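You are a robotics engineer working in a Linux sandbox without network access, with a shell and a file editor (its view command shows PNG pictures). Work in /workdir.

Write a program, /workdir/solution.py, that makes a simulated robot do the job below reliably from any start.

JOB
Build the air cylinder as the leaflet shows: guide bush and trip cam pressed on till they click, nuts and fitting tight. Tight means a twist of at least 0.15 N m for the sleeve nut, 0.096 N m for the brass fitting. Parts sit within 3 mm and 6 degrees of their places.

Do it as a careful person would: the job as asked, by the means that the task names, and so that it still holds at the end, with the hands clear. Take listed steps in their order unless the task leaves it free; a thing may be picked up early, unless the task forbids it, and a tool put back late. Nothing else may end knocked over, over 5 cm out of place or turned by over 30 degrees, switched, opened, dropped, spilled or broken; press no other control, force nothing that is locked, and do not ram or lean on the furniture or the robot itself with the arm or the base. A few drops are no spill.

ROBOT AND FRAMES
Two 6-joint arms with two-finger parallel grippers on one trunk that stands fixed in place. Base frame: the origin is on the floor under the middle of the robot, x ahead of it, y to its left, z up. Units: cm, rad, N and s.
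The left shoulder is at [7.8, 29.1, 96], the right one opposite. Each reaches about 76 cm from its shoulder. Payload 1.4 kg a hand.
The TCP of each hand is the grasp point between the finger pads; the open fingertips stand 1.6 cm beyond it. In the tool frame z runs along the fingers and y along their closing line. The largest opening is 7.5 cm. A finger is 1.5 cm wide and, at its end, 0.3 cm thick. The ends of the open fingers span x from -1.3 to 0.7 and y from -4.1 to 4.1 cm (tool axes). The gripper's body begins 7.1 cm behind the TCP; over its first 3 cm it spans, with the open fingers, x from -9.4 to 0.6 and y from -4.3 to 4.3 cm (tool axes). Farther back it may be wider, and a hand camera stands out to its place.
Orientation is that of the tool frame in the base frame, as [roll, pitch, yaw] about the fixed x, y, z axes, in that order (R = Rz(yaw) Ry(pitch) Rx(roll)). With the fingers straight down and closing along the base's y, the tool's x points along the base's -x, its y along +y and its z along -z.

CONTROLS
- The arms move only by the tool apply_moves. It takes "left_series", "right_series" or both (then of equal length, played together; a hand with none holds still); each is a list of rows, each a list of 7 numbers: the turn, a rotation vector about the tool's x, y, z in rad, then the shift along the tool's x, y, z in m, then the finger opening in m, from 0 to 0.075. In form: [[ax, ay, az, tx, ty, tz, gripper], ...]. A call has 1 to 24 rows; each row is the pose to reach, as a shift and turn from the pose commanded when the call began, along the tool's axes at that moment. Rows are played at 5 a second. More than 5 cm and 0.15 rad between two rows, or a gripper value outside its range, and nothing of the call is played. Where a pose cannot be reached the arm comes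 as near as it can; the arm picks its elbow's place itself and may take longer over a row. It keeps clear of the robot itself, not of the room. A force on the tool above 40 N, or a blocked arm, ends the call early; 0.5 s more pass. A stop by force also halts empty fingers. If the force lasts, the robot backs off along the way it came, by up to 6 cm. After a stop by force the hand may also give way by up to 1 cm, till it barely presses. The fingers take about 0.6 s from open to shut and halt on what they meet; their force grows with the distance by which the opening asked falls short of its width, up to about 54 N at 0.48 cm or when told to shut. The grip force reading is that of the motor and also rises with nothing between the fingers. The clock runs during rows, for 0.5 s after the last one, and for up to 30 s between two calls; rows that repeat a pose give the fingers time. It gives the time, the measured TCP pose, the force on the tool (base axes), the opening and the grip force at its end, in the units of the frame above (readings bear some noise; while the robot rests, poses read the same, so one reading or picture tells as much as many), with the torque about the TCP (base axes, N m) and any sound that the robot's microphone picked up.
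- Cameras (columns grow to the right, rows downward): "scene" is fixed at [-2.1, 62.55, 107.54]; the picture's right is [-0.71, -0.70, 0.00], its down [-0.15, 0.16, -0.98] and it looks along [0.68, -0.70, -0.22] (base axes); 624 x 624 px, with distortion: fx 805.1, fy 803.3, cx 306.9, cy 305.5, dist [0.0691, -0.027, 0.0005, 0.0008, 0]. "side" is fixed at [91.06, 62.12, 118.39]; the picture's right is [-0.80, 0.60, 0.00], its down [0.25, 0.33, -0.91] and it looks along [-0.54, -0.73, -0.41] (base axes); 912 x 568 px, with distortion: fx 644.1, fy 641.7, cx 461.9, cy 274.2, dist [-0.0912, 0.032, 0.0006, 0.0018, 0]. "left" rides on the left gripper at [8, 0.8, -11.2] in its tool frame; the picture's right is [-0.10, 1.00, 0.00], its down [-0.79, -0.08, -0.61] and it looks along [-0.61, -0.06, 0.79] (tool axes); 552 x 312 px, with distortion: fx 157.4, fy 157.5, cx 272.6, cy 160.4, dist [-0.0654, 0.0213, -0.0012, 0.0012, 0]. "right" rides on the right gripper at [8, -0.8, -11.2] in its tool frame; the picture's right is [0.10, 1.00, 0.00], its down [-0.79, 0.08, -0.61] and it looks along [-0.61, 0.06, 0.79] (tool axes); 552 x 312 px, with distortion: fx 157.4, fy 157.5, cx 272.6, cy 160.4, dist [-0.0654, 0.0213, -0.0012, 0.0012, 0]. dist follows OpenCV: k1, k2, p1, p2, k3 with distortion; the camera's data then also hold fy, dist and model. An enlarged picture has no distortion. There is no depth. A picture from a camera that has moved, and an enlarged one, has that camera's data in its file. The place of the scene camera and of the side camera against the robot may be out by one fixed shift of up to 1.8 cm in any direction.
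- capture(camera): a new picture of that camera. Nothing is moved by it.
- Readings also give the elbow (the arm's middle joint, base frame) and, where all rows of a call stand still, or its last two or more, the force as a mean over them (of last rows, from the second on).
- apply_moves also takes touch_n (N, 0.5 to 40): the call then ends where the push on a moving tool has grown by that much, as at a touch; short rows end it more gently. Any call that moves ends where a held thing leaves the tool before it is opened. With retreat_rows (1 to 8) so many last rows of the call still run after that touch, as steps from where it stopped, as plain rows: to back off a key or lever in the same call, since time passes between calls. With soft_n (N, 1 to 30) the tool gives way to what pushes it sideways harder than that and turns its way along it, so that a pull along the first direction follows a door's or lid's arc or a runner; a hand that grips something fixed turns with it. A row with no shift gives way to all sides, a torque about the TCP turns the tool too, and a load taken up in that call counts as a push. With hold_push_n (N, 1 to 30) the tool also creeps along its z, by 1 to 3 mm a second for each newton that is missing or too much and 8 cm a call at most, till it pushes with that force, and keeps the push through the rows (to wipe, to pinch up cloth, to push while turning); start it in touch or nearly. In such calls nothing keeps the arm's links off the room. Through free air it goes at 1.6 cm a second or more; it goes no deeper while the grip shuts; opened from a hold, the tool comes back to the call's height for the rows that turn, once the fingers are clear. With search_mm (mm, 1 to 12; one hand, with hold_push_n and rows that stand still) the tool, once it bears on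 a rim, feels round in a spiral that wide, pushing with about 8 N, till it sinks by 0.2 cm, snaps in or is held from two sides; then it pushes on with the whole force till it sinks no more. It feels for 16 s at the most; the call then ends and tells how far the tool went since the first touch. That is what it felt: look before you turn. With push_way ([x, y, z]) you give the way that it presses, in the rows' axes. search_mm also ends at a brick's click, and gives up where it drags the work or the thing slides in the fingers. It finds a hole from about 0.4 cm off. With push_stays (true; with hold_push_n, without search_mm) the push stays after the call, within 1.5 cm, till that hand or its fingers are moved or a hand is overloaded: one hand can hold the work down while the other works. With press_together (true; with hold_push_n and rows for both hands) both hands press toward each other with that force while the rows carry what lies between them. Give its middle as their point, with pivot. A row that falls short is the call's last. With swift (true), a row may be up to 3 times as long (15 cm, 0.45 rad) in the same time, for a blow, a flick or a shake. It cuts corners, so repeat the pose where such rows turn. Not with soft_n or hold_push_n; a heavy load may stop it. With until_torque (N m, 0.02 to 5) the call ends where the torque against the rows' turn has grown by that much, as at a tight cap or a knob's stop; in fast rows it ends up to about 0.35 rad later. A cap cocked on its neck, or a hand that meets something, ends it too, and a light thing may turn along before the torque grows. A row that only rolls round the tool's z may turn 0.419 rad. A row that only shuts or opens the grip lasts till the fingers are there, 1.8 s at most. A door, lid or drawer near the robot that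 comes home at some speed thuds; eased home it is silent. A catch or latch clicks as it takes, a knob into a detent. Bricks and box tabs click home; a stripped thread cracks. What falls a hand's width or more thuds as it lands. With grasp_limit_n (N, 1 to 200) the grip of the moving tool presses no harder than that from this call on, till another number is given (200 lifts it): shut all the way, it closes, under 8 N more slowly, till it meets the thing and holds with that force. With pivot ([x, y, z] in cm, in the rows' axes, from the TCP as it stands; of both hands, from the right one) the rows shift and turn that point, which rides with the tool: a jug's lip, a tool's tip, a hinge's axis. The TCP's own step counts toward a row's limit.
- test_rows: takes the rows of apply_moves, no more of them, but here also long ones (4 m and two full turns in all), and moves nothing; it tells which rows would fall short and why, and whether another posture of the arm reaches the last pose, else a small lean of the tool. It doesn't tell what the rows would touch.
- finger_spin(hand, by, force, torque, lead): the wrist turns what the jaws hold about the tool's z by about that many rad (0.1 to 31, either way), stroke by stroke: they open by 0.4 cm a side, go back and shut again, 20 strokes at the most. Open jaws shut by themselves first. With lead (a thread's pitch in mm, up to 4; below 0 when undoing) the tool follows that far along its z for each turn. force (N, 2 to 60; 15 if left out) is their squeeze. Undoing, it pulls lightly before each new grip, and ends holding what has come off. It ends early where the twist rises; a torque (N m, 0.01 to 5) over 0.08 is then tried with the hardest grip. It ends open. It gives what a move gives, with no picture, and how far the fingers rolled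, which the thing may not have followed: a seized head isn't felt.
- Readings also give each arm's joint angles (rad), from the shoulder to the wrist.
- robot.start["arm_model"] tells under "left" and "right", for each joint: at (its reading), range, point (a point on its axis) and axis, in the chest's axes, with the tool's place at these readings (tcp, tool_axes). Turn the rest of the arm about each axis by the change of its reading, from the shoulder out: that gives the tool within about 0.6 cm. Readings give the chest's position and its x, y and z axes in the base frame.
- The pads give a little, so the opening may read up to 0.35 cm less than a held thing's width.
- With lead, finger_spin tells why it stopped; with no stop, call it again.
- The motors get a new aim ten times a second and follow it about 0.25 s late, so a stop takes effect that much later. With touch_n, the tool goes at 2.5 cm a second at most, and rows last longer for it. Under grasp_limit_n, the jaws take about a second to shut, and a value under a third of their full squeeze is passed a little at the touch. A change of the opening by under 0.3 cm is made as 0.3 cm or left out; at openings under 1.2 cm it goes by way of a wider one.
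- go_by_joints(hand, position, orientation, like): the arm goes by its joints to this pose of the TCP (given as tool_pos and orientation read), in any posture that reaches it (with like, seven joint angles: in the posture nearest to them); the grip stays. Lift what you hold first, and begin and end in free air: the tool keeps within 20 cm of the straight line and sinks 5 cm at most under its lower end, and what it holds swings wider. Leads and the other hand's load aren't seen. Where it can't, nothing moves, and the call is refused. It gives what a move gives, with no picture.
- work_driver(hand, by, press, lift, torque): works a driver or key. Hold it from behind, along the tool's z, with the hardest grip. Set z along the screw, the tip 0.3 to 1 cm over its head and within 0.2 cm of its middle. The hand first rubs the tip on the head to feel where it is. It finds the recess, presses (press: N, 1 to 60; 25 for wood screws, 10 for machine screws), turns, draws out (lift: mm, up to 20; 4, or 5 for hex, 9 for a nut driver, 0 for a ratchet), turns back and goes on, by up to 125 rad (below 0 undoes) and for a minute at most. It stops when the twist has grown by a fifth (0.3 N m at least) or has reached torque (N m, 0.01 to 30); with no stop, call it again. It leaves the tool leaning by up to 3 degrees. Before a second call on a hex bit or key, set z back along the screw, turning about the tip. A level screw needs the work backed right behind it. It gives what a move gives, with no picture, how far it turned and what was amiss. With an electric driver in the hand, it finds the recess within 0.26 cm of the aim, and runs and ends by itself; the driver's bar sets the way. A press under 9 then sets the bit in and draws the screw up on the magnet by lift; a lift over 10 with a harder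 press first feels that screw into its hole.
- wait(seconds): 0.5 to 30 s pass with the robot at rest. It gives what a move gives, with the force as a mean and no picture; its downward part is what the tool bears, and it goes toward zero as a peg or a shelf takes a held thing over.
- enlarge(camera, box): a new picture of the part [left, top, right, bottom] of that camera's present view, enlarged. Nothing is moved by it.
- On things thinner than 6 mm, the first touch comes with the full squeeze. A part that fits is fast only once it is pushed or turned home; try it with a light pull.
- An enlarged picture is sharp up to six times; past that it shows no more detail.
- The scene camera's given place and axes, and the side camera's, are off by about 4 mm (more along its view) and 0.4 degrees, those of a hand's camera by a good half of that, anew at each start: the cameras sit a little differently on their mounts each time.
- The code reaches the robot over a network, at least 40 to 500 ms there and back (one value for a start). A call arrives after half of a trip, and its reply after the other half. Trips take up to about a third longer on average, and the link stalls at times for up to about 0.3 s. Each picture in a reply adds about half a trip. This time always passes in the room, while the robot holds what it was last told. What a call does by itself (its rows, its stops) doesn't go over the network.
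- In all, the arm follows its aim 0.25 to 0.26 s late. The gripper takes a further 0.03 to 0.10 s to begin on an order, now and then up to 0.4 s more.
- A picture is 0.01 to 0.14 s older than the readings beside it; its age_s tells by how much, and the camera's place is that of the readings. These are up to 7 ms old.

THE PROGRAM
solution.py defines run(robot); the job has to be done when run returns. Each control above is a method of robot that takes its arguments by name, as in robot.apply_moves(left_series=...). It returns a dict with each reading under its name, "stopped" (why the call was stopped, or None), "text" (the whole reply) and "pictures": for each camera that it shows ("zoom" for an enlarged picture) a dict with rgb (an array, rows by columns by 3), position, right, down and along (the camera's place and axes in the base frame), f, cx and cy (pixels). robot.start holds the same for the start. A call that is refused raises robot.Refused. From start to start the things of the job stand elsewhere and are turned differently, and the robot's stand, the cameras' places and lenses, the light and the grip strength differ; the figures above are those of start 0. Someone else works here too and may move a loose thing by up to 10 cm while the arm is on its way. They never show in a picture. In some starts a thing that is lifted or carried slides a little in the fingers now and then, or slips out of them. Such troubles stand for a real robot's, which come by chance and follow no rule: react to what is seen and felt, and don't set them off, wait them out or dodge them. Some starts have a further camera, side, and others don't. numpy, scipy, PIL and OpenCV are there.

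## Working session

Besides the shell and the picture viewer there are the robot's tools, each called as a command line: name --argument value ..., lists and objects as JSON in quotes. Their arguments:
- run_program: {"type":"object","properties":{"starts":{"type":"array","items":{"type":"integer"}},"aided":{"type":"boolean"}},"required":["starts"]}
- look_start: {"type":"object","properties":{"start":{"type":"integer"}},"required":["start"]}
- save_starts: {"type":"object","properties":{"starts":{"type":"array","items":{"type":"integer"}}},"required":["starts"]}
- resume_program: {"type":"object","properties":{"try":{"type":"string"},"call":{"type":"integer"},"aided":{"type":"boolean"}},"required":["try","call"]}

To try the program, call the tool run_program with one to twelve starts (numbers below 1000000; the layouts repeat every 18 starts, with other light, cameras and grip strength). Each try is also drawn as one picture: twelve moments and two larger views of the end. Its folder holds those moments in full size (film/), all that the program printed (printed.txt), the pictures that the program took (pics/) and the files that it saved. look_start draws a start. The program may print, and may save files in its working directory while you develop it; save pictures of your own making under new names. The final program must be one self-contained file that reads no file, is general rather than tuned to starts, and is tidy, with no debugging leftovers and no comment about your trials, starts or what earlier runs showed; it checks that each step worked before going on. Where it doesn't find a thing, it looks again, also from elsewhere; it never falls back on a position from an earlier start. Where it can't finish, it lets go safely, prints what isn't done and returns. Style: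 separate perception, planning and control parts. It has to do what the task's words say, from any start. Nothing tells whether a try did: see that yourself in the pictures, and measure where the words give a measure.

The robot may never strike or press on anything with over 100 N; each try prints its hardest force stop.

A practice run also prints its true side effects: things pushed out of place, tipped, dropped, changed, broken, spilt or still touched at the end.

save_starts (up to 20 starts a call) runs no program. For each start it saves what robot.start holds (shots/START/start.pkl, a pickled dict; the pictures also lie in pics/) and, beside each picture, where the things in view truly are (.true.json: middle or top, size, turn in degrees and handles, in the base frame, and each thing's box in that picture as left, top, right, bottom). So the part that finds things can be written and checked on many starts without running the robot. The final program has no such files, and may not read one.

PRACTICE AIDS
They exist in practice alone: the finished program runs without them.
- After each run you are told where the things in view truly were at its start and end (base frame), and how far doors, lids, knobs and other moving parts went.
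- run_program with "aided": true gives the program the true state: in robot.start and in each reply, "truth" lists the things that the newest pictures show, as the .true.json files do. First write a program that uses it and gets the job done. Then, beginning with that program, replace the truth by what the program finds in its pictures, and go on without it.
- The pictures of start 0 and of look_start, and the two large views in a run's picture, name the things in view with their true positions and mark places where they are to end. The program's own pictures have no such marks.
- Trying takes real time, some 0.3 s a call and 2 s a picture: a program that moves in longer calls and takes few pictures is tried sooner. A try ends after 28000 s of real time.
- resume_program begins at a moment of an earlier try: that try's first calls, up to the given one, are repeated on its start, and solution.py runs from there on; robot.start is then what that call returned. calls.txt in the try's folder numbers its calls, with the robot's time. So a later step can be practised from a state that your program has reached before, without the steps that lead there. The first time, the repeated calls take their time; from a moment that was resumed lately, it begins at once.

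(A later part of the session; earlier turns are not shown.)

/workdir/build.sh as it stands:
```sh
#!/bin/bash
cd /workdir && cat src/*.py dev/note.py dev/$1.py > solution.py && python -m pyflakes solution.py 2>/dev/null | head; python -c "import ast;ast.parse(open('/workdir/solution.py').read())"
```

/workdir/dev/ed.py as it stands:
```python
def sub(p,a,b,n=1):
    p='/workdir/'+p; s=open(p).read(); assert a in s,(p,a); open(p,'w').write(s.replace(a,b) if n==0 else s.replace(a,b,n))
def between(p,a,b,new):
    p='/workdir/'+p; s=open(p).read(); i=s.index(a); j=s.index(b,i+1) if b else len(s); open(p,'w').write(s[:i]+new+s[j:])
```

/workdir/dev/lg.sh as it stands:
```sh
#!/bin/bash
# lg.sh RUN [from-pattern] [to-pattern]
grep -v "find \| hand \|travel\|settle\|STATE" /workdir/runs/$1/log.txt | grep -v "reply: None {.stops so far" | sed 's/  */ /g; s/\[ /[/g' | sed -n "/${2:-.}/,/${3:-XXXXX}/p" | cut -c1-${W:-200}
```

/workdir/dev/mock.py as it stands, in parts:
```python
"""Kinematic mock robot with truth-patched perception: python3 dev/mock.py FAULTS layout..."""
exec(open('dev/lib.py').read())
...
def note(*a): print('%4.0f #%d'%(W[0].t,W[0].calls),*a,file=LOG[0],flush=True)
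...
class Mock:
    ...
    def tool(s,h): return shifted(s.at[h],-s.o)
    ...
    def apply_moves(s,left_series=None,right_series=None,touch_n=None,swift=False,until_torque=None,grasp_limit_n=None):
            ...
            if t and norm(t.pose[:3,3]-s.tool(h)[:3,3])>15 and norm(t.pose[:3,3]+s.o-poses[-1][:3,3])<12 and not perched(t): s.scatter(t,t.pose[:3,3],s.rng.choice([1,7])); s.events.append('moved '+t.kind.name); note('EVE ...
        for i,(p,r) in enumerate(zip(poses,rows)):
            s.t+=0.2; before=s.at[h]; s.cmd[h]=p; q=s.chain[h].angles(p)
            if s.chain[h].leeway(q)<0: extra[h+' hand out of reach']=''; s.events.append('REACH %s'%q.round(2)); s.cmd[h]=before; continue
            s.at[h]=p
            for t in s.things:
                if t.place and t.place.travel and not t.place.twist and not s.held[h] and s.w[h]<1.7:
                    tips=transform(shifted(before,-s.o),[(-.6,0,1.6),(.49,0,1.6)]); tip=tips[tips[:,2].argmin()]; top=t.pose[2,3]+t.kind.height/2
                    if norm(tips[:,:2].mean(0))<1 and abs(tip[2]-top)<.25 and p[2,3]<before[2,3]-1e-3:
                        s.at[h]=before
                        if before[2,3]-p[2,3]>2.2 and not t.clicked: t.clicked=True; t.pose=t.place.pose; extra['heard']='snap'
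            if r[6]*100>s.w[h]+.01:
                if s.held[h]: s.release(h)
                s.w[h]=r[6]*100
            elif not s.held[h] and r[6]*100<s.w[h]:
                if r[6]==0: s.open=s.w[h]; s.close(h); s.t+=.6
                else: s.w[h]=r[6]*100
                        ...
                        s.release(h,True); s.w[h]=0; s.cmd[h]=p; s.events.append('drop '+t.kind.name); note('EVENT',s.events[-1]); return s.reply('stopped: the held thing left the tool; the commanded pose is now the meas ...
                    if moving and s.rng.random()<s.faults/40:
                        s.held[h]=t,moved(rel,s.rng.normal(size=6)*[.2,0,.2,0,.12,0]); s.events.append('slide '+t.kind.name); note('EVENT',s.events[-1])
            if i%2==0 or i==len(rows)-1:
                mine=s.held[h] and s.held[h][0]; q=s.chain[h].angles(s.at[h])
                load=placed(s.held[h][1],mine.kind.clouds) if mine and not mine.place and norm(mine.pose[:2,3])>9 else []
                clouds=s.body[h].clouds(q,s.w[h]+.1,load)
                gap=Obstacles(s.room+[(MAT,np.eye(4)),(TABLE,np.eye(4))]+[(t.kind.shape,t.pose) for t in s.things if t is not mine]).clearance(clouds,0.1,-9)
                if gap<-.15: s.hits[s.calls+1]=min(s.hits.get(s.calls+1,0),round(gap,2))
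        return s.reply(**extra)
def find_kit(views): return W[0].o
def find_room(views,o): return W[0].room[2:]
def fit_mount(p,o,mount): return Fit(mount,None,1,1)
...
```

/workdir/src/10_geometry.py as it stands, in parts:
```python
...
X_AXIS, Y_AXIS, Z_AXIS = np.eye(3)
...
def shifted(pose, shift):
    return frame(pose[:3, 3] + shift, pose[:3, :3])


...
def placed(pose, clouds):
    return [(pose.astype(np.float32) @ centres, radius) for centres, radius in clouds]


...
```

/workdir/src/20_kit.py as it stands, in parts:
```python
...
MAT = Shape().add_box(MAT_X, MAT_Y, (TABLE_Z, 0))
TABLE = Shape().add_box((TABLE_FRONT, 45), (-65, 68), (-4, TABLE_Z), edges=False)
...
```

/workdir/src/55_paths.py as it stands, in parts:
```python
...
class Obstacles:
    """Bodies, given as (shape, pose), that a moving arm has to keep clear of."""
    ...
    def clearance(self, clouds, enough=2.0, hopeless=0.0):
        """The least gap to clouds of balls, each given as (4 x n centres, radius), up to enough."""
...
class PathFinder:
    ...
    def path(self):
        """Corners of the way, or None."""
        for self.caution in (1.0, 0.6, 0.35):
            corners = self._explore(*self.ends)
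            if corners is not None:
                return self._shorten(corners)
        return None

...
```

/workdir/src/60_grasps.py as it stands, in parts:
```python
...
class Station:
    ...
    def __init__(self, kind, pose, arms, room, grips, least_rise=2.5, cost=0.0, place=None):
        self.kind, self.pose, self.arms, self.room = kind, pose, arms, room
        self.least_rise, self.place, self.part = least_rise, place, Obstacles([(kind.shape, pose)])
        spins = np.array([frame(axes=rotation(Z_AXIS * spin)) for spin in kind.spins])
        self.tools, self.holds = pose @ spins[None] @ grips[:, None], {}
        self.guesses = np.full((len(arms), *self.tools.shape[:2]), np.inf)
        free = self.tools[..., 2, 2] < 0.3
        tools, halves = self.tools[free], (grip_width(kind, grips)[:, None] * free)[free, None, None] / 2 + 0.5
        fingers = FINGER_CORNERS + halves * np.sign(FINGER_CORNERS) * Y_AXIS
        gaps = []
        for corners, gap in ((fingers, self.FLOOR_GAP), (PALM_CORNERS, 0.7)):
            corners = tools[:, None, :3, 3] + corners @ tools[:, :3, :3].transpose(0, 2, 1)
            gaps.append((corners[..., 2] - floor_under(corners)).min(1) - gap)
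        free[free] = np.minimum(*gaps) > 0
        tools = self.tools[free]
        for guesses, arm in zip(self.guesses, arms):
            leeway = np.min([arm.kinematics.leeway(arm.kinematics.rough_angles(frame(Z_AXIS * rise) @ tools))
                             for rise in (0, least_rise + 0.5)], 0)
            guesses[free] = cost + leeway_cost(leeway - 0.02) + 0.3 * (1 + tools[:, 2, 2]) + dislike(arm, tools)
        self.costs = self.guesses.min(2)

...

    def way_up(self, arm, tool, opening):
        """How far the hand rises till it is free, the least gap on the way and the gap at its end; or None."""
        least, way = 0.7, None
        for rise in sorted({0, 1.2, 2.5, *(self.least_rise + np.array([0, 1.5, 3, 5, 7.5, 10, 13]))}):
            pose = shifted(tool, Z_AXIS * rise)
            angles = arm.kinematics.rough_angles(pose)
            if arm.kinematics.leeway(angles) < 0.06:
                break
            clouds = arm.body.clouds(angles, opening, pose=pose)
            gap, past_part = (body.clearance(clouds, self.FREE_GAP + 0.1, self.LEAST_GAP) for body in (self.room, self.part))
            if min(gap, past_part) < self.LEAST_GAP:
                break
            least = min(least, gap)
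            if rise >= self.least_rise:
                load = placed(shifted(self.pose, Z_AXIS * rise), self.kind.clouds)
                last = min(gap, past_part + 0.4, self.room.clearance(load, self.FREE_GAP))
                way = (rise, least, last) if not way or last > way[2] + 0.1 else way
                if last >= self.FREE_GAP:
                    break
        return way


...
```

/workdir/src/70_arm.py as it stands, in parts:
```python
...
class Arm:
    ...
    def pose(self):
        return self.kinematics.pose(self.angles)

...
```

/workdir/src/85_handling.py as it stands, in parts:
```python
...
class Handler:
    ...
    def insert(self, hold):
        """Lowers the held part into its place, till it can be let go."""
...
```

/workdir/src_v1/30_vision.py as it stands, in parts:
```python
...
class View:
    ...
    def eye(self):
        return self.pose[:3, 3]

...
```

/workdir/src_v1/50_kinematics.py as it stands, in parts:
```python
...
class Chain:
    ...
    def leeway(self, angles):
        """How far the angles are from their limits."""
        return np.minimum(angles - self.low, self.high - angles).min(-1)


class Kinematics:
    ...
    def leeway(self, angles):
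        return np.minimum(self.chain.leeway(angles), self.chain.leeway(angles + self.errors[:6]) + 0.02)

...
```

```bash
cd /workdir; export OMP_NUM_THREADS=1 OPENBLAS_NUM_THREADS=1; python3 - <<'E'
import sys; sys.path.insert(0,'dev')
from ed import *
sub('dev/mock.py','''                if gap<-.15: s.hits''','''                if gap<-.15:
                    allb=[(b,'room%d'%k) for k,b in enumerate(s.room+[(MAT,np.eye(4)),(TABLE,np.eye(4))])]+[((t.kind.shape,t.pose),t.kind.name) for t in s.things if t is not mine]
                    note('HIT',i,[(n,k,round(g,2)) for b,n in allb for k,c in enumerate(clouds) if (g:=Obstacles([b]).clearance([c],0.1,-9))<-.15],s.tool(h)[:3,3],mine and mine.pose[:3,3])
                if gap<-.15: s.hits''')
sub('dev/mock.py','abs(tip[2]-top)<.25','abs(tip[2]-top-.1)<.35')
E
timeout 570 python3 dev/mock.py 0 1 6 2>&1 | cut -c1-300; grep -B4 HIT /tmp/mock/1.txt /tmp/mock/6.txt | sed 's/  */ /g' | cut -c1-220 | head -50
```

```text
6 123s sim 1632s calls 1111 surveys 1 ok [] hits {303: -0.3, 304: -0.16, 983: -0.15} [] 
    The cylinder is built. 
1 151s sim 1525s calls 1021 surveys 1 ok [] hits {188: -0.98} [] 
    The cylinder is built. 
/tmp/mock/1.txt- 170 #181 hand left doubt 0.36 share 0.80 found 400 [ 0. -0. 0. 0. 0. 0.]
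/tmp/mock/1.txt- 171 #183 lying front cap merit 0.85 [ 0.026 -0.027 -0.082 -0.005 0. -0.015] 
/tmp/mock/1.txt- 180 #186 settle left [-0. 0. 0.07]
/tmp/mock/1.txt- 181 #187 grip width 5.78 of 5.80 force 0
/tmp/mock/1.txt: 183 #187 HIT 4 [('room2', 7, -0.87)] [-20.53 26.066 6.117] [-20.365 26.012 5.722]
/tmp/mock/1.txt: 183 #187 HIT 6 [('room2', 7, -0.97)] [-20.53 26.066 7.856] [-20.365 26.012 7.461]
/tmp/mock/1.txt: 183 #187 HIT 8 [('room2', 7, -0.98)] [-20.53 26.066 9.595] [-20.365 26.012 9.2 ]
/tmp/mock/1.txt: 184 #187 HIT 10 [('room2', 7, -0.85)] [-20.53 26.066 11.334] [-20.365 26.012 10.939]
/tmp/mock/1.txt: 184 #187 HIT 12 [('room2', 7, -0.39)] [-20.53 26.066 13.074] [-20.365 26.012 12.678]
--
/tmp/mock/6.txt- 276 #296 PLAN washer 3.0 [r t40 l-40 r2 c1.2 at [-12.5 -2.6 1.1]] [r t40 l-40 r4 c1.7 at [ 2.2 -2.2 14. ]]
/tmp/mock/6.txt- 282 #298 travel right 3 q [ 0.933 0.762 1.858 0.426 0.693 -1.719] lag [-0. 0. -0. -0. -0. 0.]
/tmp/mock/6.txt- 283 #300 hand right doubt 0.26 share 0.80 found 400 [ 0. -0. -0. 0. 0. 0.]
/tmp/mock/6.txt- 283 #302 lying washer merit 0.85 [-0.007 0.01 -0.057 -0.005 -0.005 -0.003] 
/tmp/mock/6.txt: 285 #302 HIT 5 [('room5', 2, -0.3)] [-13.12 -2.234 2.131] None
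/tmp/mock/6.txt- 285 #303 settle right [ 0. -0. 0.07]
/tmp/mock/6.txt: 286 #303 HIT 0 [('room5', 2, -0.16)] [-13.12 -2.234 2.131] [-12.503 -2.597 1.079]
--
/tmp/mock/6.txt-1432 #975 travel right 2 q [-0.2 -0.4 1.1 1.2 -0. 0. ] lag [ 0. -0. -0. 0. 0. 0.]
/tmp/mock/6.txt-1439 #978 travel left 3 q [-0.801 0.929 1.253 0.704 -0.064 1.417] lag [ 0. 0. -0. 0. 0. -0.]
/tmp/mock/6.txt-1440 #980 hand left doubt 0.15 share 0.80 found 400 [-0. 0. 0. 0. -0. 0.]
/tmp/mock/6.txt-1440 #982 lying brass fitting merit 0.85 [-0.01 -0.015 0.009 -0.004 -0.001 -0.001] 
/tmp/mock/6.txt:1442 #982 HIT 5 [('room5', 0, -0.15)] [-8.052 0.415 1.897] None
```

```bash
cd /workdir; export OMP_NUM_THREADS=1 OPENBLAS_NUM_THREADS=1; python3 - <<'E'
import sys; sys.path.insert(0,'dev')
from ed import *
sub('src/60_grasps.py','''            if arm.kinematics.leeway(angles) < 0.06:
                break
''','''            if arm.kinematics.leeway(angles) < 0.06 or self.load_gap(rise) < min(0, self.load_gap(0)) - 0.3:
                break
''')
sub('src/60_grasps.py','''                load = placed(shifted(self.pose, Z_AXIS * rise), self.kind.clouds)
                last = min(gap, past_part + 0.4, self.room.clearance(load, self.FREE_GAP))
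''','''                last = min(gap, past_part + 0.4, self.load_gap(rise))
''')
sub('src/60_grasps.py','''    def way_up(self''','''    def load_gap(self, rise):
        """The gap between the room and the part, once that has risen by so much."""
        if rise not in self.load_gaps:
            load = placed(shifted(self.pose, Z_AXIS * rise), self.kind.clouds)
            self.load_gaps[rise] = self.room.clearance(load, self.FREE_GAP, -9)
        return self.load_gaps[rise]

    def way_up(self''')
sub('src/60_grasps.py','self.tools, self.holds = pose @ spins[None] @ grips[:, None], {}','self.tools, self.holds, self.load_gaps = pose @ spins[None] @ grips[:, None], {}, {}')
E
timeout 570 python3 dev/mock.py 0 1 11 2>&1 | cut -c1-300; grep -B4 HIT /tmp/mock/1.txt /tmp/mock/11.txt | sed 's/  */ /g' | cut -c1-220 | head -30; cat dev/e12.py
```

```text
11 101s sim 1587s calls 1071 surveys 1 ok [] hits {} [] 
    The cylinder is built. 
1 149s sim 1518s calls 1017 surveys 1 ok [] hits {} [] 
    The cylinder is built. 


_plain_trace_call, _plain_note, _SETBACKS = trace_call, note, [0]


def note(*words):
    _plain_note(*words)
    _SETBACKS[0] += words[0] == "SETBACK"


def trace_call(*a):
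    _plain_trace_call(*a)
    if _time.time() - _T0 > 4500 or _SETBACKS[0] > 9:
        raise RuntimeError("dev stop")
```

```bash
cd /workdir; sed -i 's/> 4500 or _SETBACKS\[0\] > 9/> 8000 or _SETBACKS[0] > 11/' dev/e12.py; ./build.sh e12; cp -r src src_v2
```

```text
(no output)
```

run_program --starts '[0,13,2,4,7,11,1,12]' --aided true

```text
start 0: the program ran to its end; ended at 1245 s after 746 calls; force stops 0; side effects: none; picture: runs/023_start0/film.png
truly, at the start (base frame, cm): buffer ring middle [42.3, 17.9, 75.3], turned -109.0 degrees; cylinder barrel middle [51.5, 25.0, 79.0], turned -35.0 degrees; rodded piston middle [71.1, 12.4, 81.0], turned -96.0 degrees; return spring middle [68.8, 2.8, 77.8], turned -57.0 degrees; front cap middle [65.3, 26.4, 76.4], turned 15.0 degrees; nylon washer middle [46.6, 8.8, 75.9], turned -90.0 degrees; nylon washer middle [46.6, 3.6, 75.9], turned -90.0 degrees; nylon washer middle [46.6, -1.6, 75.9], turned -90.0 degrees; nylon washer middle [46.6, -6.8, 75.9], turned -90.0 degrees; guide bush middle [51.8, 18.8, 75.7], turned 175.0 degrees; sleeve nut middle [52.6, -13.0, 75.9], turned -133.0 degrees; sleeve nut middle [41.9, 2.6, 75.9], turned -62.0 degrees; sleeve nut middle [67.3, -15.7, 75.9], turned -155.0 degrees; sleeve nut middle [41.8, -21.5, 75.9], turned -164.0 degrees; trip cam middle [35.6, -5.9, 75.2], turned 131.0 degrees; brass fitting middle [39.8, -11.3, 75.7], turned -85.0 degrees
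truly, at the end (base frame, cm): buffer ring middle [59.1, 1.1, 78.5], turned -159.0 degrees; cylinder barrel middle [59.1, 1.0, 82.2], turned -7.0 degrees; rodded piston middle [59.1, 1.0, 85.2], turned -97.0 degrees; return spring middle [59.1, 0.9, 83.4], turned -56.0 degrees; front cap middle [59.1, 1.1, 87.6], turned 0.0 degrees; nylon washer middle [46.6, 8.8, 75.9], turned -90.0 degrees; nylon washer middle [46.6, 3.6, 75.9], turned -90.0 degrees; nylon washer middle [46.6, -1.6, 75.9], turned -90.0 degrees; nylon washer middle [46.6, -6.8, 75.9], turned -90.0 degrees; guide bush middle [66.3, 2.2, 75.7], turned -18.0 degrees; sleeve nut middle [52.7, -13.2, 75.9], turned -43.0 degrees; sleeve nut middle [42.1, 2.7, 75.9], turned 27.0 degrees; sleeve nut middle [67.4, -15.9, 75.9], turned -65.0 degrees; sleeve nut middle [41.8, -21.7, 75.9], turned -74.0 degrees; trip cam middle [35.6, -5.9, 75.2], turned 131.0 degrees; brass fitting middle [40.2, -11.3, 75.7], turned 1.0 degrees
Setback: the guide bush is not where it should be.
Setback: no way is found to bring the guide bush to its place.
Setback: no way is found to bring the guide bush to its place.
Setback: no way is found to bring the guide bush to its place.
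Setback: no way is found to bring the guide bush to its place.
Setback: no way is found to bring the guide bush to its place.
Setback: no way is found to bring the guide bush to its place.
Setback: no way is found to bring the guide bush to its place.
Setback: no way is found to bring the guide bush to its place.
Setback: no way is found to bring the guide bush to its place.
Not done: press on the guide bush; put in a washer (4 times); screw on a sleeve nut (4 times); tighten a sleeve nut (8 times); press on the trip cam; screw on a brass fitting.

start 13: the program ran to its end; ended at 1326 s after 802 calls; force stops 0; side effects: none; picture: runs/023_start13/film.png
truly, at the start (base frame, cm): buffer ring middle [41.9, -11.9, 75.3], turned -44.0 degrees; cylinder barrel middle [69.4, -5.3, 79.0], turned -180.0 degrees; rodded piston middle [62.4, 6.8, 81.0], turned -47.0 degrees; return spring middle [66.7, -22.3, 77.8], turned -157.0 degrees; front cap middle [54.1, 1.0, 76.4], turned -90.0 degrees; nylon washer middle [46.6, -6.2, 75.9], turned -90.0 degrees; nylon washer middle [46.6, -11.4, 75.9], turned -90.0 degrees; nylon washer middle [46.6, -16.6, 75.9], turned -90.0 degrees; nylon washer middle [46.6, -21.8, 75.9], turned -90.0 degrees; guide bush middle [35.4, 9.8, 74.9], turned -79.0 degrees; sleeve nut middle [45.2, -2.8, 75.9], turned -5.0 degrees; sleeve nut middle [50.3, -13.3, 75.9], turned 164.0 degrees; sleeve nut middle [49.1, -26.0, 75.9], turned 167.0 degrees; sleeve nut middle [46.1, -33.4, 75.9], turned 44.0 degrees; trip cam middle [56.8, -38.9, 76.0], turned -123.0 degrees; brass fitting middle [70.1, -26.6, 75.7], turned -53.0 degrees
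truly, at the end (base frame, cm): buffer ring middle [59.1, -13.9, 78.5], turned -23.0 degrees; cylinder barrel middle [59.2, -14.0, 82.2], turned -177.0 degrees; rodded piston middle [59.2, -14.0, 85.2], turned -58.0 degrees; return spring middle [59.2, -14.3, 83.8], turned -116.0 degrees; front cap middle [59.2, -14.0, 88.0], turned -90.0 degrees; nylon washer middle [46.6, -6.2, 75.9], turned -90.0 degrees; nylon washer middle [46.6, -11.4, 75.9], turned -90.0 degrees; nylon washer middle [46.6, -16.6, 75.9], turned -90.0 degrees; nylon washer middle [46.6, -21.8, 75.9], turned -90.0 degrees; guide bush middle [35.4, 9.8, 74.9], turned -79.0 degrees; sleeve nut middle [45.3, -2.6, 75.9], turned 70.0 degrees; sleeve nut middle [50.3, -13.0, 75.9], turned 82.0 degrees; sleeve nut middle [49.1, -25.7, 75.9], turned 84.0 degrees; sleeve nut middle [46.3, -33.5, 75.9], turned -40.0 degrees; trip cam middle [56.8, -38.9, 76.0], turned -123.0 degrees; brass fitting middle [70.4, -26.4, 75.7], turned 29.0 degrees
Setback: no way is found to bring the guide bush to its place.
Setback: no way is found to bring the guide bush to its place.
Setback: no way is found to bring the guide bush to its place.
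Setback: no way is found to bring the guide bush to its place.
Setback: no way is found to bring the guide bush to its place.
Setback: no way is found to bring the guide bush to its place.
Setback: no way is found to bring the guide bush to its place.
Setback: no way is found to bring the guide bush to its place.
Setback: no way is found to bring the guide bush to its place.
Setback: no way is found to bring the guide bush to its place.
Not done: press on the guide bush; put in a washer (4 times); screw on a sleeve nut (4 times); tighten a sleeve nut (8 times); press on the trip cam; screw on a brass fitting.

start 2: the program ran to its end; ended at 1622 s after 1052 calls; force stops 0; side effects: none; picture: runs/023_start2/film.png
truly, at the start (base frame, cm): buffer ring middle [37.4, 14.7, 75.3], turned 32.0 degrees; cylinder barrel middle [72.9, 33.9, 76.2], turned 99.0 degrees; rodded piston middle [43.7, 30.9, 81.0], turned -105.0 degrees; return spring middle [63.0, 23.7, 77.8], turned -64.0 degrees; front cap middle [49.1, 21.0, 76.4], turned -90.0 degrees; nylon washer middle [41.6, 13.8, 75.9], turned -90.0 degrees; nylon washer middle [41.6, 8.6, 75.9], turned -90.0 degrees; nylon washer middle [41.6, 3.4, 75.9], turned -90.0 degrees; nylon washer middle [41.6, -1.8, 75.9], turned -90.0 degrees; guide bush middle [35.4, 23.4, 75.7], turned 66.0 degrees; sleeve nut middle [48.4, -13.3, 75.9], turned -77.0 degrees; sleeve nut middle [37.6, 7.2, 75.9], turned -88.0 degrees; sleeve nut middle [66.8, 12.8, 75.9], turned -68.0 degrees; sleeve nut middle [45.9, 0.1, 75.9], turned 77.0 degrees; trip cam middle [44.3, -5.2, 76.0], turned 92.0 degrees; brass fitting middle [63.7, -3.0, 75.7], turned -2.0 degrees
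truly, at the end (base frame, cm): buffer ring middle [54.2, 6.0, 78.5], turned -11.0 degrees; cylinder barrel middle [54.1, 5.9, 82.2], turned -128.0 degrees; rodded piston middle [54.2, 5.9, 85.2], turned 122.0 degrees; return spring middle [54.1, 5.9, 83.4], turned 114.0 degrees; front cap middle [54.2, 6.0, 87.6], turned -90.0 degrees; nylon washer middle [56.4, 3.7, 88.6], turned -45.0 degrees; nylon washer middle [56.6, 7.1, 88.2], turned -75.0 degrees; nylon washer middle [61.2, -1.1, 75.6], turned 160.0 degrees; nylon washer middle [56.3, 3.8, 88.2], turned -45.0 degrees; guide bush middle [54.2, 6.0, 89.2], turned 125.0 degrees; sleeve nut middle [48.6, -13.3, 75.9], turned 12.0 degrees; sleeve nut middle [37.9, 7.2, 75.9], turned 2.0 degrees; sleeve nut middle [67.0, 12.9, 75.9], turned 21.0 degrees; sleeve nut middle [46.2, 0.1, 75.9], turned -12.0 degrees; trip cam middle [44.3, -5.2, 76.0], turned 92.0 degrees; brass fitting middle [63.8, -1.5, 75.7], turned 87.0 degrees
Setback: the spring cannot be made out in the fingers.
Setback: no way is found to bring the washer to its place.
Setback: no way is found to bring the washer to its place.
Setback: no way is found to bring the washer to its place.
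Setback: no way is found to bring the washer to its place.
Setback: no way is found to bring the washer to its place.
Setback: no way is found to bring the washer to its place.
Setback: no way is found to bring the washer to its place.
Setback: no way is found to bring the washer to its place.
Setback: no way is found to bring the washer to its place.
Setback: no way is found to bring the washer to its place.
Not done: put in a washer (3 times); screw on a sleeve nut (4 times); tighten a sleeve nut (8 times); press on the trip cam; screw on a brass fitting.

start 4: the program ran to its end; ended at 2329 s after 1390 calls; force stops 0; side effects: none; picture: runs/023_start4/film.png
truly, at the start (base frame, cm): buffer ring middle [30.0, 19.3, 75.3], turned 105.0 degrees; cylinder barrel middle [45.9, 25.5, 79.0], turned -32.0 degrees; rodded piston middle [70.8, 26.6, 75.3], turned 95.0 degrees; return spring middle [31.4, 4.1, 77.8], turned 104.0 degrees; front cap middle [33.5, 27.4, 76.4], turned -73.0 degrees; nylon washer middle [36.6, 8.8, 75.9], turned -90.0 degrees; nylon washer middle [36.6, 3.6, 75.9], turned -90.0 degrees; nylon washer middle [36.6, -1.6, 75.9], turned -90.0 degrees; nylon washer middle [36.6, -6.8, 75.9], turned -90.0 degrees; guide bush middle [52.5, 30.6, 75.0], turned 24.0 degrees; sleeve nut middle [54.0, -15.2, 75.9], turned 97.0 degrees; sleeve nut middle [37.3, -10.5, 75.9], turned 28.0 degrees; sleeve nut middle [48.1, 17.2, 75.9], turned -26.0 degrees; sleeve nut middle [33.3, -4.3, 75.9], turned -38.0 degrees; trip cam middle [60.7, -4.4, 76.0], turned 113.0 degrees; brass fitting middle [41.6, -15.9, 75.7], turned -49.0 degrees
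truly, at the end (base frame, cm): buffer ring middle [49.0, 0.8, 78.5], turned 26.0 degrees; cylinder barrel middle [49.0, 0.8, 82.2], turned -36.0 degrees; rodded piston middle [49.0, 0.9, 85.2], turned 170.0 degrees; return spring middle [48.9, 0.9, 83.4], turned 70.0 degrees; front cap middle [49.0, 0.9, 87.6], turned -90.0 degrees; nylon washer middle [46.8, 3.1, 88.2], turned -105.0 degrees; nylon washer middle [51.2, 3.0, 88.2], turned -134.0 degrees; nylon washer middle [51.2, -1.3, 88.2], turned -44.0 degrees; nylon washer middle [46.8, -1.4, 88.2], turned -135.0 degrees; guide bush middle [49.0, 0.9, 89.1], turned -83.0 degrees; sleeve nut middle [46.8, -1.4, 89.9], turned 122.0 degrees; sleeve nut middle [46.8, 3.0, 89.9], turned -123.0 degrees; sleeve nut middle [51.2, 3.0, 89.9], turned 90.0 degrees; sleeve nut middle [51.2, -1.4, 89.9], turned -140.0 degrees; trip cam middle [49.0, 0.9, 91.6], turned 97.0 degrees; brass fitting middle [48.9, -5.6, 79.0], turned -128.0 degrees
Setback: the fingers met something on their way down.
Setback: the fingers did not close on the sleeve nut.
Setback: the sleeve nut is not where it should be.
Setback: the brass fitting does not get tight.
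The cylinder is built.

start 7: the program ran to its end; ended at 1991 s after 1274 calls; force stops 0; side effects: none; picture: runs/023_start7/film.png
truly, at the start (base frame, cm): buffer ring middle [24.2, -16.5, 75.3], turned 103.0 degrees; cylinder barrel middle [37.2, 15.6, 79.0], turned -13.0 degrees; rodded piston middle [28.7, 23.0, 80.2], turned 29.0 degrees; return spring middle [49.2, 9.9, 77.8], turned 40.0 degrees; front cap middle [30.2, 5.5, 76.4], turned 16.0 degrees; nylon washer middle [31.6, -1.2, 75.9], turned -90.0 degrees; nylon washer middle [31.6, -6.4, 75.9], turned -90.0 degrees; nylon washer middle [31.6, -11.6, 75.9], turned -90.0 degrees; nylon washer middle [31.6, -16.8, 75.9], turned -90.0 degrees; guide bush middle [51.0, 18.5, 75.7], turned -7.0 degrees; sleeve nut middle [33.5, -30.1, 75.9], turned -86.0 degrees; sleeve nut middle [54.1, -28.1, 75.9], turned -125.0 degrees; sleeve nut middle [34.7, -22.1, 75.9], turned -69.0 degrees; sleeve nut middle [52.1, -19.0, 75.9], turned 139.0 degrees; trip cam middle [53.2, 0.9, 76.0], turned -19.0 degrees; brass fitting middle [30.7, -23.2, 75.7], turned 70.0 degrees
truly, at the end (base frame, cm): buffer ring middle [44.1, -9.0, 78.5], turned -42.0 degrees; cylinder barrel middle [44.2, -9.0, 82.2], turned -93.0 degrees; rodded piston middle [44.2, -9.0, 85.2], turned 101.0 degrees; return spring middle [44.2, -9.0, 83.4], turned 5.0 degrees; front cap middle [44.2, -9.1, 87.6], turned 0.0 degrees; nylon washer middle [41.9, -6.8, 88.2], turned -41.0 degrees; nylon washer middle [46.4, -6.8, 88.2], turned -106.0 degrees; nylon washer middle [46.3, -11.2, 88.2], turned 144.0 degrees; nylon washer middle [41.9, -11.2, 88.2], turned -135.0 degrees; guide bush middle [44.2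, -9.1, 89.2], turned -61.0 degrees; sleeve nut middle [41.9, -11.2, 89.9], turned 125.0 degrees; sleeve nut middle [41.9, -6.8, 89.9], turned 122.0 degrees; sleeve nut middle [46.3, -11.2, 89.9], turned -109.0 degrees; sleeve nut middle [46.3, -6.8, 89.9], turned 177.0 degrees; trip cam middle [44.2, -9.0, 91.6], turned 80.0 degrees; brass fitting middle [44.1, -15.4, 79.0], turned -97.0 degrees
Setback: the barrel is not where it should be.
Setback: the piston slipped out of the fingers.
Setback: the washer is not where it should be.
The cylinder is built.

start 11: the program ran to its end; ended at 1066 s after 838 calls; force stops 0; side effects: none; picture: runs/023_start11/film.png
truly, at the start (base frame, cm): buffer ring middle [45.0, 22.7, 75.3], turned -72.0 degrees; cylinder barrel middle [48.2, 12.7, 79.0], turned -68.0 degrees; rodded piston middle [60.2, 10.5, 81.0], turned 162.0 degrees; return spring middle [36.5, 15.8, 77.8], turned 153.0 degrees; front cap middle [63.6, 0.4, 76.4], turned 95.0 degrees; nylon washer middle [41.6, 3.8, 75.9], turned -90.0 degrees; nylon washer middle [41.6, -1.4, 75.9], turned -90.0 degrees; nylon washer middle [41.6, -6.6, 75.9], turned -90.0 degrees; nylon washer middle [41.6, -11.8, 75.9], turned -90.0 degrees; guide bush middle [61.1, 19.1, 75.7], turned -129.0 degrees; sleeve nut middle [37.6, 2.3, 75.9], turned 7.0 degrees; sleeve nut middle [36.0, -21.0, 75.9], turned 92.0 degrees; sleeve nut middle [31.8, -4.5, 75.5], turned -150.0 degrees; sleeve nut middle [61.1, -17.4, 75.9], turned 0.0 degrees; trip cam middle [36.0, -13.4, 76.0], turned -112.0 degrees; brass fitting middle [57.3, -22.4, 75.7], turned 146.0 degrees
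truly, at the end (base frame, cm): buffer ring middle [54.1, -4.0, 78.5], turned -47.0 degrees; cylinder barrel middle [54.1, -4.0, 82.2], turned -81.0 degrees; rodded piston middle [54.1, -4.1, 85.2], turned 81.0 degrees; return spring middle [54.1, -4.1, 83.4], turned 138.0 degrees; front cap middle [54.1, -4.1, 87.6], turned 90.0 degrees; nylon washer middle [41.6, 3.8, 75.9], turned -90.0 degrees; nylon washer middle [60.6, 1.0, 75.0], turned 23.0 degrees; nylon washer middle [65.5, 0.0, 75.0], turned 16.0 degrees; nylon washer middle [41.6, -11.8, 75.9], turned -90.0 degrees; guide bush middle [54.1, -4.1, 89.2], turned 135.0 degrees; sleeve nut middle [37.6, 2.1, 75.9], turned -72.0 degrees; sleeve nut middle [36.3, -20.8, 75.9], turned 33.0 degrees; sleeve nut middle [31.8, -4.5, 75.5], turned -150.0 degrees; sleeve nut middle [61.2, -17.1, 75.9], turned 70.0 degrees; trip cam middle [36.0, -13.4, 76.0], turned -112.0 degrees; brass fitting middle [57.1, -22.1, 75.7], turned 115.0 degrees
Setback: the washer is not where it should be.
Setback: no way is found to bring the washer to its place.
Setback: no way is found to bring the washer to its place.
Setback: no way is found to bring the washer to its place.
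Setback: no way is found to bring the washer to its place.
Setback: no way is found to bring the washer to its place.
Setback: no way is found to bring the washer to its place.
Setback: the washer is not where it should be.
Setback: no way is found to bring the washer to its place.
Setback: no way is found to bring the washer to its place.
Not done: put in a washer (4 times); screw on a sleeve nut (4 times); tighten a sleeve nut (8 times); press on the trip cam; screw on a brass fitting.

start 1: the program ran to its end; ended at 2017 s after 1100 calls; force stops 0; side effects: none; picture: runs/023_start1/film.png
truly, at the start (base frame, cm): buffer ring middle [18.8, 13.9, 75.2], turned 26.0 degrees; cylinder barrel middle [37.5, 10.8, 79.0], turned -34.0 degrees; rodded piston middle [47.6, -10.3, 81.0], turned -28.0 degrees; return spring middle [51.4, 3.3, 77.8], turned 124.0 degrees; front cap middle [18.7, 22.0, 76.2], turned -102.0 degrees; nylon washer middle [26.6, 3.8, 75.9], turned -90.0 degrees; nylon washer middle [26.6, -1.4, 75.9], turned -90.0 degrees; nylon washer middle [26.6, -6.6, 75.9], turned -90.0 degrees; nylon washer middle [26.6, -11.8, 75.9], turned -90.0 degrees; guide bush middle [46.6, 21.0, 75.7], turned -66.0 degrees; sleeve nut middle [17.8, -1.6, 75.1], turned 99.0 degrees; sleeve nut middle [37.5, -18.1, 75.9], turned 34.0 degrees; sleeve nut middle [27.0, -17.6, 75.9], turned 97.0 degrees; sleeve nut middle [47.9, -28.7, 75.9], turned 121.0 degrees; trip cam middle [17.7, -13.2, 75.5], turned -163.0 degrees; brass fitting middle [47.8, -17.2, 75.7], turned 59.0 degrees
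truly, at the end (base frame, cm): buffer ring middle [39.2, -4.0, 78.5], turned 158.0 degrees; cylinder barrel middle [39.1, -4.0, 82.2], turned 48.0 degrees; rodded piston middle [39.1, -4.0, 85.2], turned 28.0 degrees; return spring middle [39.2, -4.0, 83.4], turned -136.0 degrees; front cap middle [39.2, -4.0, 87.6], turned -90.0 degrees; nylon washer middle [36.9, -1.7, 88.2], turned -37.0 degrees; nylon washer middle [41.3, -1.8, 88.2], turned -150.0 degrees; nylon washer middle [41.4, -6.2, 88.2], turned 101.0 degrees; nylon washer middle [36.9, -6.1, 88.2], turned -135.0 degrees; guide bush middle [39.2, -4.0, 89.2], turned 90.0 degrees; sleeve nut middle [36.9, -1.8, 89.9], turned 157.0 degrees; sleeve nut middle [41.3, -1.8, 89.9], turned 62.0 degrees; sleeve nut middle [41.3, -6.2, 89.9], turned -96.0 degrees; sleeve nut middle [36.9, -6.2, 89.9], turned 104.0 degrees; trip cam middle [39.1, -4.0, 91.6], turned -14.0 degrees; brass fitting middle [39.1, -10.4, 79.0], turned -165.0 degrees
Setback: the fingers met something on their way down.
The cylinder is built.

start 12: the program ran to its end; ended at 1293 s after 908 calls; force stops 0; side effects: none; picture: runs/023_start12/film.png
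truly, at the start (base frame, cm): buffer ring middle [36.3, 16.7, 75.3], turned -180.0 degrees; cylinder barrel middle [48.7, 14.3, 79.0], turned 21.0 degrees; rodded piston middle [52.2, 25.1, 81.0], turned 165.0 degrees; return spring middle [34.8, 2.6, 77.8], turned 33.0 degrees; front cap middle [58.1, 15.4, 76.4], turned 103.0 degrees; nylon washer middle [41.6, 8.8, 75.9], turned -90.0 degrees; nylon washer middle [41.6, 3.6, 75.9], turned -90.0 degrees; nylon washer middle [41.6, -1.6, 75.9], turned -90.0 degrees; nylon washer middle [41.6, -6.8, 75.9], turned -90.0 degrees; guide bush middle [46.8, -5.6, 75.7], turned -1.0 degrees; sleeve nut middle [58.1, -13.2, 75.9], turned 105.0 degrees; sleeve nut middle [57.2, -18.1, 75.9], turned -91.0 degrees; sleeve nut middle [64.8, -17.6, 75.9], turned 53.0 degrees; sleeve nut middle [36.6, -21.9, 75.9], turned -110.0 degrees; trip cam middle [31.7, -10.8, 75.2], turned -131.0 degrees; brass fitting middle [46.8, 7.3, 75.7], turned 40.0 degrees
truly, at the end (base frame, cm): buffer ring middle [54.2, 1.1, 78.5], turned -110.0 degrees; cylinder barrel middle [54.1, 1.0, 82.2], turned 97.0 degrees; rodded piston middle [54.2, 0.9, 85.2], turned 77.0 degrees; return spring middle [54.1, 0.9, 83.4], turned -20.0 degrees; front cap middle [54.1, 1.0, 87.6], turned 180.0 degrees; nylon washer middle [41.6, 8.8, 75.9], turned -90.0 degrees; nylon washer middle [61.4, 8.9, 75.0], turned 162.0 degrees; nylon washer middle [41.6, -1.6, 75.9], turned -90.0 degrees; nylon washer middle [41.6, -6.8, 75.9], turned -90.0 degrees; guide bush middle [54.1, 1.0, 89.2], turned -27.0 degrees; sleeve nut middle [58.3, -13.0, 75.9], turned 35.0 degrees; sleeve nut middle [57.5, -18.2, 75.9], turned -9.0 degrees; sleeve nut middle [65.0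, -17.7, 75.9], turned -33.0 degrees; sleeve nut middle [36.9, -22.0, 75.9], turned -26.0 degrees; trip cam middle [31.7, -10.8, 75.2], turned -131.0 degrees; brass fitting middle [47.1, 7.3, 75.7], turned 6.0 degrees
Setback: the washer is not where it should be.
Setback: no way is found to bring the washer to its place.
Setback: no way is found to bring the washer to its place.
Setback: no way is found to bring the washer to its place.
Setback: no way is found to bring the washer to its place.
Setback: no way is found to bring the washer to its place.
Setback: no way is found to bring the washer to its place.
Setback: no way is found to bring the washer to its place.
Setback: no way is found to bring the washer to its place.
Setback: no way is found to bring the washer to its place.
Not done: put in a washer (4 times); screw on a sleeve nut (4 times); tighten a sleeve nut (8 times); press on the trip cam; screw on a brass fitting.
```

```bash
cd /workdir; for r in runs/023_*; do echo "== $r $(stat -c %y $r/solution.py | cut -c12-19) $(stat -c %y $r/log.txt | cut -c12-19) $(tail -1 $r/log.txt | cut -c1-20)"; grep -h "SETBACK" $r/log.txt | sed 's/  */ /g' | cut -c1-120; grep "STEP" $r/log.txt | tail -1;  tail -2 $r/printed.txt | cut -c1-200; done
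```

```text
== runs/023_start0 19:36:16 20:09:06 1968 1239 #746 SETBA
 898 458 #277 SETBACK the guide bush is not where it should be
1017 532 #331 SETBACK no way is found to bring the guide bush to its place
1148 615 #382 SETBACK no way is found to bring the guide bush to its place
1262 701 #433 SETBACK no way is found to bring the guide bush to its place
1381 794 #487 SETBACK no way is found to bring the guide bush to its place
1505 874 #536 SETBACK no way is found to bring the guide bush to its place
1619 962 #588 SETBACK no way is found to bring the guide bush to its place
1734 1054 #641 SETBACK no way is found to bring the guide bush to its place
1847 1153 #695 SETBACK no way is found to bring the guide bush to its place
1968 1239 #746 SETBACK no way is found to bring the guide bush to its place
 718  384 #237 STEP 6 press on the guide bush
Setback: no way is found to bring the guide bush to its place.
Not done: press on the guide bush; put in a washer (4 times); screw on a sleeve nut (4 times); tighten a sleeve nut (8 times); press on the trip cam; screw on a brass fitting.
== runs/023_start1 19:37:00 20:51:17 4453 2016 #1100 trav
2044 998 #567 SETBACK the fingers met something on their way down
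4448 2010 #1099 STEP 25 take the hands clear
Setback: the fingers met something on their way down.
The cylinder is built.
== runs/023_start11 19:36:18 20:08:26 1926 1063 #838 SETBA
 999 465 #341 SETBACK the washer is not where it should be
1099 519 #395 SETBACK no way is found to bring the washer to its place
1201 581 #446 SETBACK no way is found to bring the washer to its place
1295 643 #497 SETBACK no way is found to bring the washer to its place
1374 706 #549 SETBACK no way is found to bring the washer to its place
1478 760 #598 SETBACK no way is found to bring the washer to its place
1587 824 #648 SETBACK no way is found to bring the washer to its place
1758 942 #731 SETBACK the washer is not where it should be
1838 1005 #787 SETBACK no way is found to bring the washer to its place
1926 1063 #838 SETBACK no way is found to bring the washer to its place
 921  431 #308 STEP 7 put in a washer
Setback: no way is found to bring the washer to its place.
Not done: put in a washer (4 times); screw on a sleeve nut (4 times); tighten a sleeve nut (8 times); press on the trip cam; screw on a brass fitting.
== runs/023_start12 19:36:18 20:13:46 2247 1290 #908 SETBA
1401 679 #445 SETBACK the washer is not where it should be
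1506 743 #499 SETBACK no way is found to bring the washer to its place
1602 806 #550 SETBACK no way is found to bring the washer to its place
1694 887 #605 SETBACK no way is found to bring the washer to its place
1787 949 #656 SETBACK no way is found to bring the washer to its place
1874 1020 #706 SETBACK no way is found to bring the washer to its place
1971 1081 #755 SETBACK no way is found to bring the washer to its place
2060 1146 #805 SETBACK no way is found to bring the washer to its place
2157 1216 #856 SETBACK no way is found to bring the washer to its place
2247 1290 #908 SETBACK no way is found to bring the washer to its place
1317  627 #405 STEP 7 put in a washer
Setback: no way is found to bring the washer to its place.
Not done: put in a washer (4 times); screw on a sleeve nut (4 times); tighten a sleeve nut (8 times); press on the trip cam; screw on a brass fitting.
== runs/023_start13 19:36:59 20:14:03 2219 1322 #802 SETBA
1160 527 #343 SETBACK no way is found to bring the guide bush to its place
1273 610 #395 SETBACK no way is found to bring the guide bush to its place
1393 694 #447 SETBACK no way is found to bring the guide bush to its place
1543 791 #497 SETBACK no way is found to bring the guide bush to its place
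1650 880 #548 SETBACK no way is found to bring the guide bush to its place
1761 971 #598 SETBACK no way is found to bring the guide bush to its place
1874 1058 #648 SETBACK no way is found to bring the guide bush to its place
1988 1143 #698 SETBACK no way is found to bring the guide bush to its place
2110 1234 #750 SETBACK no way is found to bring the guide bush to its place
2219 1322 #802 SETBACK no way is found to bring the guide bush to its place
1126  527 #343 STEP 6 press on the guide bush
Setback: no way is found to bring the guide bush to its place.
Not done: press on the guide bush; put in a washer (4 times); screw on a sleeve nut (4 times); tighten a sleeve nut (8 times); press on the trip cam; screw on a brass fitting.
== runs/023_start2 19:36:59 20:21:20 2655 1619 #1052 SETB
 699 340 #228 SETBACK the spring cannot be made out in the fingers
1535 778 #512 SETBACK no way is found to bring the washer to its place
1743 918 #602 SETBACK no way is found to bring the washer to its place
1843 989 #653 SETBACK no way is found to bring the washer to its place
1961 1072 #705 SETBACK no way is found to bring the washer to its place
2174 1218 #791 SETBACK no way is found to bring the washer to its place
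2258 1287 #839 SETBACK no way is found to bring the washer to its place
2370 1366 #890 SETBACK no way is found to bring the washer to its place
2480 1475 #948 SETBACK no way is found to bring the washer to its place
2566 1546 #1003 SETBACK no way is found to bring the washer to its place
2655 1619 #1052 SETBACK no way is found to bring the washer to its place
1404  713 #476 STEP 8 put in a washer
Setback: no way is found to bring the washer to its place.
Not done: put in a washer (3 times); screw on a sleeve nut (4 times); tighten a sleeve nut (8 times); press on the trip cam; screw on a brass fitting.
== runs/023_start4 19:37:20 21:04:07 5204 2329 #1390 trav
 328 95 #66 SETBACK the fingers met something on their way down
2050 1009 #656 SETBACK the fingers did not close on the sleeve nut
2072 1024 #668 SETBACK the sleeve nut is not where it should be
5099 2265 #1347 SETBACK the brass fitting does not get tight
5201 2322 #1389 STEP 25 take the hands clear
Setback: the brass fitting does not get tight.
The cylinder is built.
== runs/023_start7 19:36:42 20:54:52 4688 1991 #1274 trav
 491 171 #121 SETBACK the barrel is not where it should be
 719 292 #222 SETBACK the piston slipped out of the fingers
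1360 649 #501 SETBACK the washer is not where it should be
4684 1985 #1273 STEP 25 take the hands clear
Setback: the washer is not where it should be.
The cylinder is built.
```

```bash
cd /workdir; for s in 11 12; do echo == $s; W=165 dev/lg.sh 023_start$s "STEP 7 " "no way" | grep -v "check "| head -32; done; echo == 2;  W=165 dev/lg.sh 023_start2 "STEP 7 " "no way" | grep -v "check "| head -40
```

```text
== 11
 921 431 #308 STEP 7 put in a washer
 921 431 #308 misfit washer 58.82 
 923 431 #308 PLAN washer 2.9 [r t40 l40 r2 c1.2 at [-12.5 2.6 1.1]] [r t40 l40 r4 c1.6 at [2.2 2.2 14. ]]
 934 439 #314 lying washer merit 0.97 [0.001 0.011 -0.013 -0.035 -0.006 -0. ] | at [-12.5 2.61 1.09] tilt 2.0 | true [-12.5 2.6 1.1] tilt 0
 938 444 #316 grip width 1.53 of 1.60 force 13.2
 951 449 #322 held washer merit 0.74 n 271 [0.02 -0.022 -0.332 -0.01 -0.007 0.009] | at [2.06 1.88 18.32] tilt 0.9 | true [2.3 2.1 18.2] tilt 2
 977 461 #331 held washer merit 0.72 n 80 [-0.226 0.028 0.317 0.001 0.038 -0.001] | at [2.95 2.82 14.48] tilt 0.6 | true [3. 2.8 14.5] tilt 28
 977 461 #331 insert 0 miss [0.747 0.616 0.484] stirred True caught True F [-2.5, 0.3, 1.3]
 980 464 #332 reply: None {'heard': 'thud'}
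 989 465 #337 lying washer merit 0.35 [-0.011 -0.046 0.038 0.13 -0.067 -0.001] | at [2.19 2.15 13.44] tilt 8.4 | true [6.5 5. 0.2] tilt 180
 999 465 #341 lying washer merit 0.43 [0.237 -0.201 0.563 -0.162 -0.239 -0.001] | at [2.44 2. 13.96] tilt 16.5 | true [6.5 5. 0.2] tilt 180
 999 465 #341 SETBACK the washer is not where it should be
1095 519 #395 misfit washer 52.94 
1099 519 #395 misfit washer 52.94 
1099 519 #395 SETBACK no way is found to bring the washer to its place
== 12
1317 627 #405 STEP 7 put in a washer
1317 627 #405 misfit washer 58.82 
1319 627 #405 PLAN washer 3.0 [r t40 l40 r2 c1.2 at [-12.5 2.6 1.1]] [r t40 l40 r4 c1.7 at [2.2 2.2 14. ]]
1334 643 #413 lying washer merit 1.01 [0.004 0.015 -0.012 -0.029 0.002 -0. ] | at [-12.5 2.61 1.09] tilt 1.7 | true [-12.5 2.6 1.1] tilt 0
1338 650 #416 grip width 1.51 of 1.60 force 14.3
1348 656 #422 held washer merit 0.87 n 207 [0.086 0.015 -0.208 -0.005 0. 0.004] | at [1.83 1.96 18.03] tilt 0.2 | true [1.9 2. 18. ] tilt 2
1380 674 #435 held washer merit 0.79 n 66 [-0.057 0.002 0.162 0.02 0.073 -0.018] | at [2.46 2.49 14.48] tilt 3.7 | true [2.5 2.5 14.6] tilt 41
1380 674 #435 insert 0 miss [0.256 0.277 0.48 ] stirred True caught True F [-2.0, -2.8, 5.1]
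1383 677 #436 reply: None {'heard': 'thud'}
1392 679 #441 lying washer merit 0.54 [-0.222 -0.474 1.72 -0.32 -0.006 -0.001] | at [1.98 1.73 15.12] tilt 18.3 | true [7.3 7.9 0.2] tilt 0
1401 679 #445 lying washer merit 0.54 [1.373 -0.201 -0.858 -0.053 0.682 0.001] | at [3.57 2. 12.54] tilt 39.2 | true [7.3 7.9 0.2] tilt 0
1401 679 #445 SETBACK the washer is not where it should be
1502 743 #499 misfit washer 52.92 
1506 743 #499 misfit washer 52.92 
1506 743 #499 SETBACK no way is found to bring the washer to its place
== 2
1314 679 #444 STEP 7 put in a washer
1314 679 #444 misfit washer 58.82 
1317 679 #444 PLAN washer 3.3 [l t50 l50 r2 c1.2 at [-12.5 2.6 1.1]] [l t50 l50 r4 c1.9 at [2.2 2.2 14. ]]
1326 688 #450 lying washer merit 0.95 [0.001 0.007 -0.004 0.029 -0.007 0. ] | at [-12.5 2.61 1.1 ] tilt 1.7 | true [-12.5 2.6 1.1] tilt 0
1331 695 #453 grip width 1.52 of 1.60 force 14.1
1345 701 #459 held washer merit 0.65 n 388 [0.562 -0.224 -0.742 -0.056 0.143 0.089] | at [1.83 2.98 18.29] tilt 10.5 | true [1.9 2. 18.1] tilt 1
1358 708 #466 held washer merit 0.63 n 338 [0.053 0.214 -0.186 0.004 0. -0.007] | at [2.33 2.31 14.04] tilt 5.4 | true [2.5 1.2 14.1] tilt 6
1358 708 #466 insert 0 miss [0.134 0.126 0.039] stirred False caught True F [-0.1, -0.5, 0.5]
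1376 713 #472 lying washer merit 0.54 [-0.09 -0.616 -0.083 0.157 0.328 0.001] | at [2.11 1.58 13.32] tilt 20.9 | true [2.5 1.1 13.4] tilt 0
1387 713 #476 lying washer merit 0.58 [-0.124 -0.561 -0.081 0.142 0.352 -0.005] | at [2.08 1.64 13.32] tilt 21.8 | true [2.5 1.1 13.4] tilt 0
1387 713 #476 misfit washer 2.30 
1404 713 #476 misfit washer 2.30 IN
1404 713 #476 STEP 8 put in a washer
1405 713 #476 misfit washer 58.82 
1406 713 #476 PLAN washer 3.0 [l t40 l40 r2 c1.2 at [-12.5 -2.6 1.1]] [l t40 l40 r4 c1.6 at [2.2 -2.2 14. ]]
1430 745 #482 lying washer merit 0.99 [-0.002 0.015 -0.005 0.038 -0.005 0. ] | at [-12.5 -2.58 1.09] tilt 2.2 | true [-12.5 -2.6 1.1] tilt 0
1437 754 #486 grip width 1.52 of 1.60 force 15.3
1450 759 #492 held washer merit 0.67 n 204 [-0.566 -0.037 0.639 -0.004 -0.079 0.003] | at [2.99 -2.85 17.99] tilt 5.0 | true [2.2 -2. 17.8] tilt 2
1485 773 #502 held washer merit 0.31 n 15 [0.102 0.15 0.108 -0.003 0.018 0.002] | at [2.35 -2.22 14.21] tilt 3.5 | true [1.6 -1.7 14.7] tilt 23
1485 773 #502 held washer merit 1.41 n 57 [0.308 0.197 -0.094 0.284 -0.418 -0.132] | at [2.18 -1.99 14.23] tilt 33.3 | true [1.6 -1.7 14.7] tilt 23
1485 773 #502 insert 0 miss [0.001 0.108 0.26 ] stirred True caught True F [-1.2, -0.1, 3.6]
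1495 778 #508 lying washer merit 0.46 [0.153 0.27 -0.492 0.015 0.064 -0.004] | at [2.35 -1.93 12.91] tilt 3.8 | true [1.5 -1.9 14. ] tilt 66
1502 778 #512 lying washer merit 1.23 [-1.144 0.265 0.514 0.1 -0.178 -0.005] | at [1.06 -1.94 13.91] tilt 11.7 | true [1.5 -1.9 14. ] tilt 66
1502 778 #512 misfit washer 4.70 
1535 778 #512 misfit washer 4.70 
1535 778 #512 SETBACK no way is found to bring the washer to its place
```

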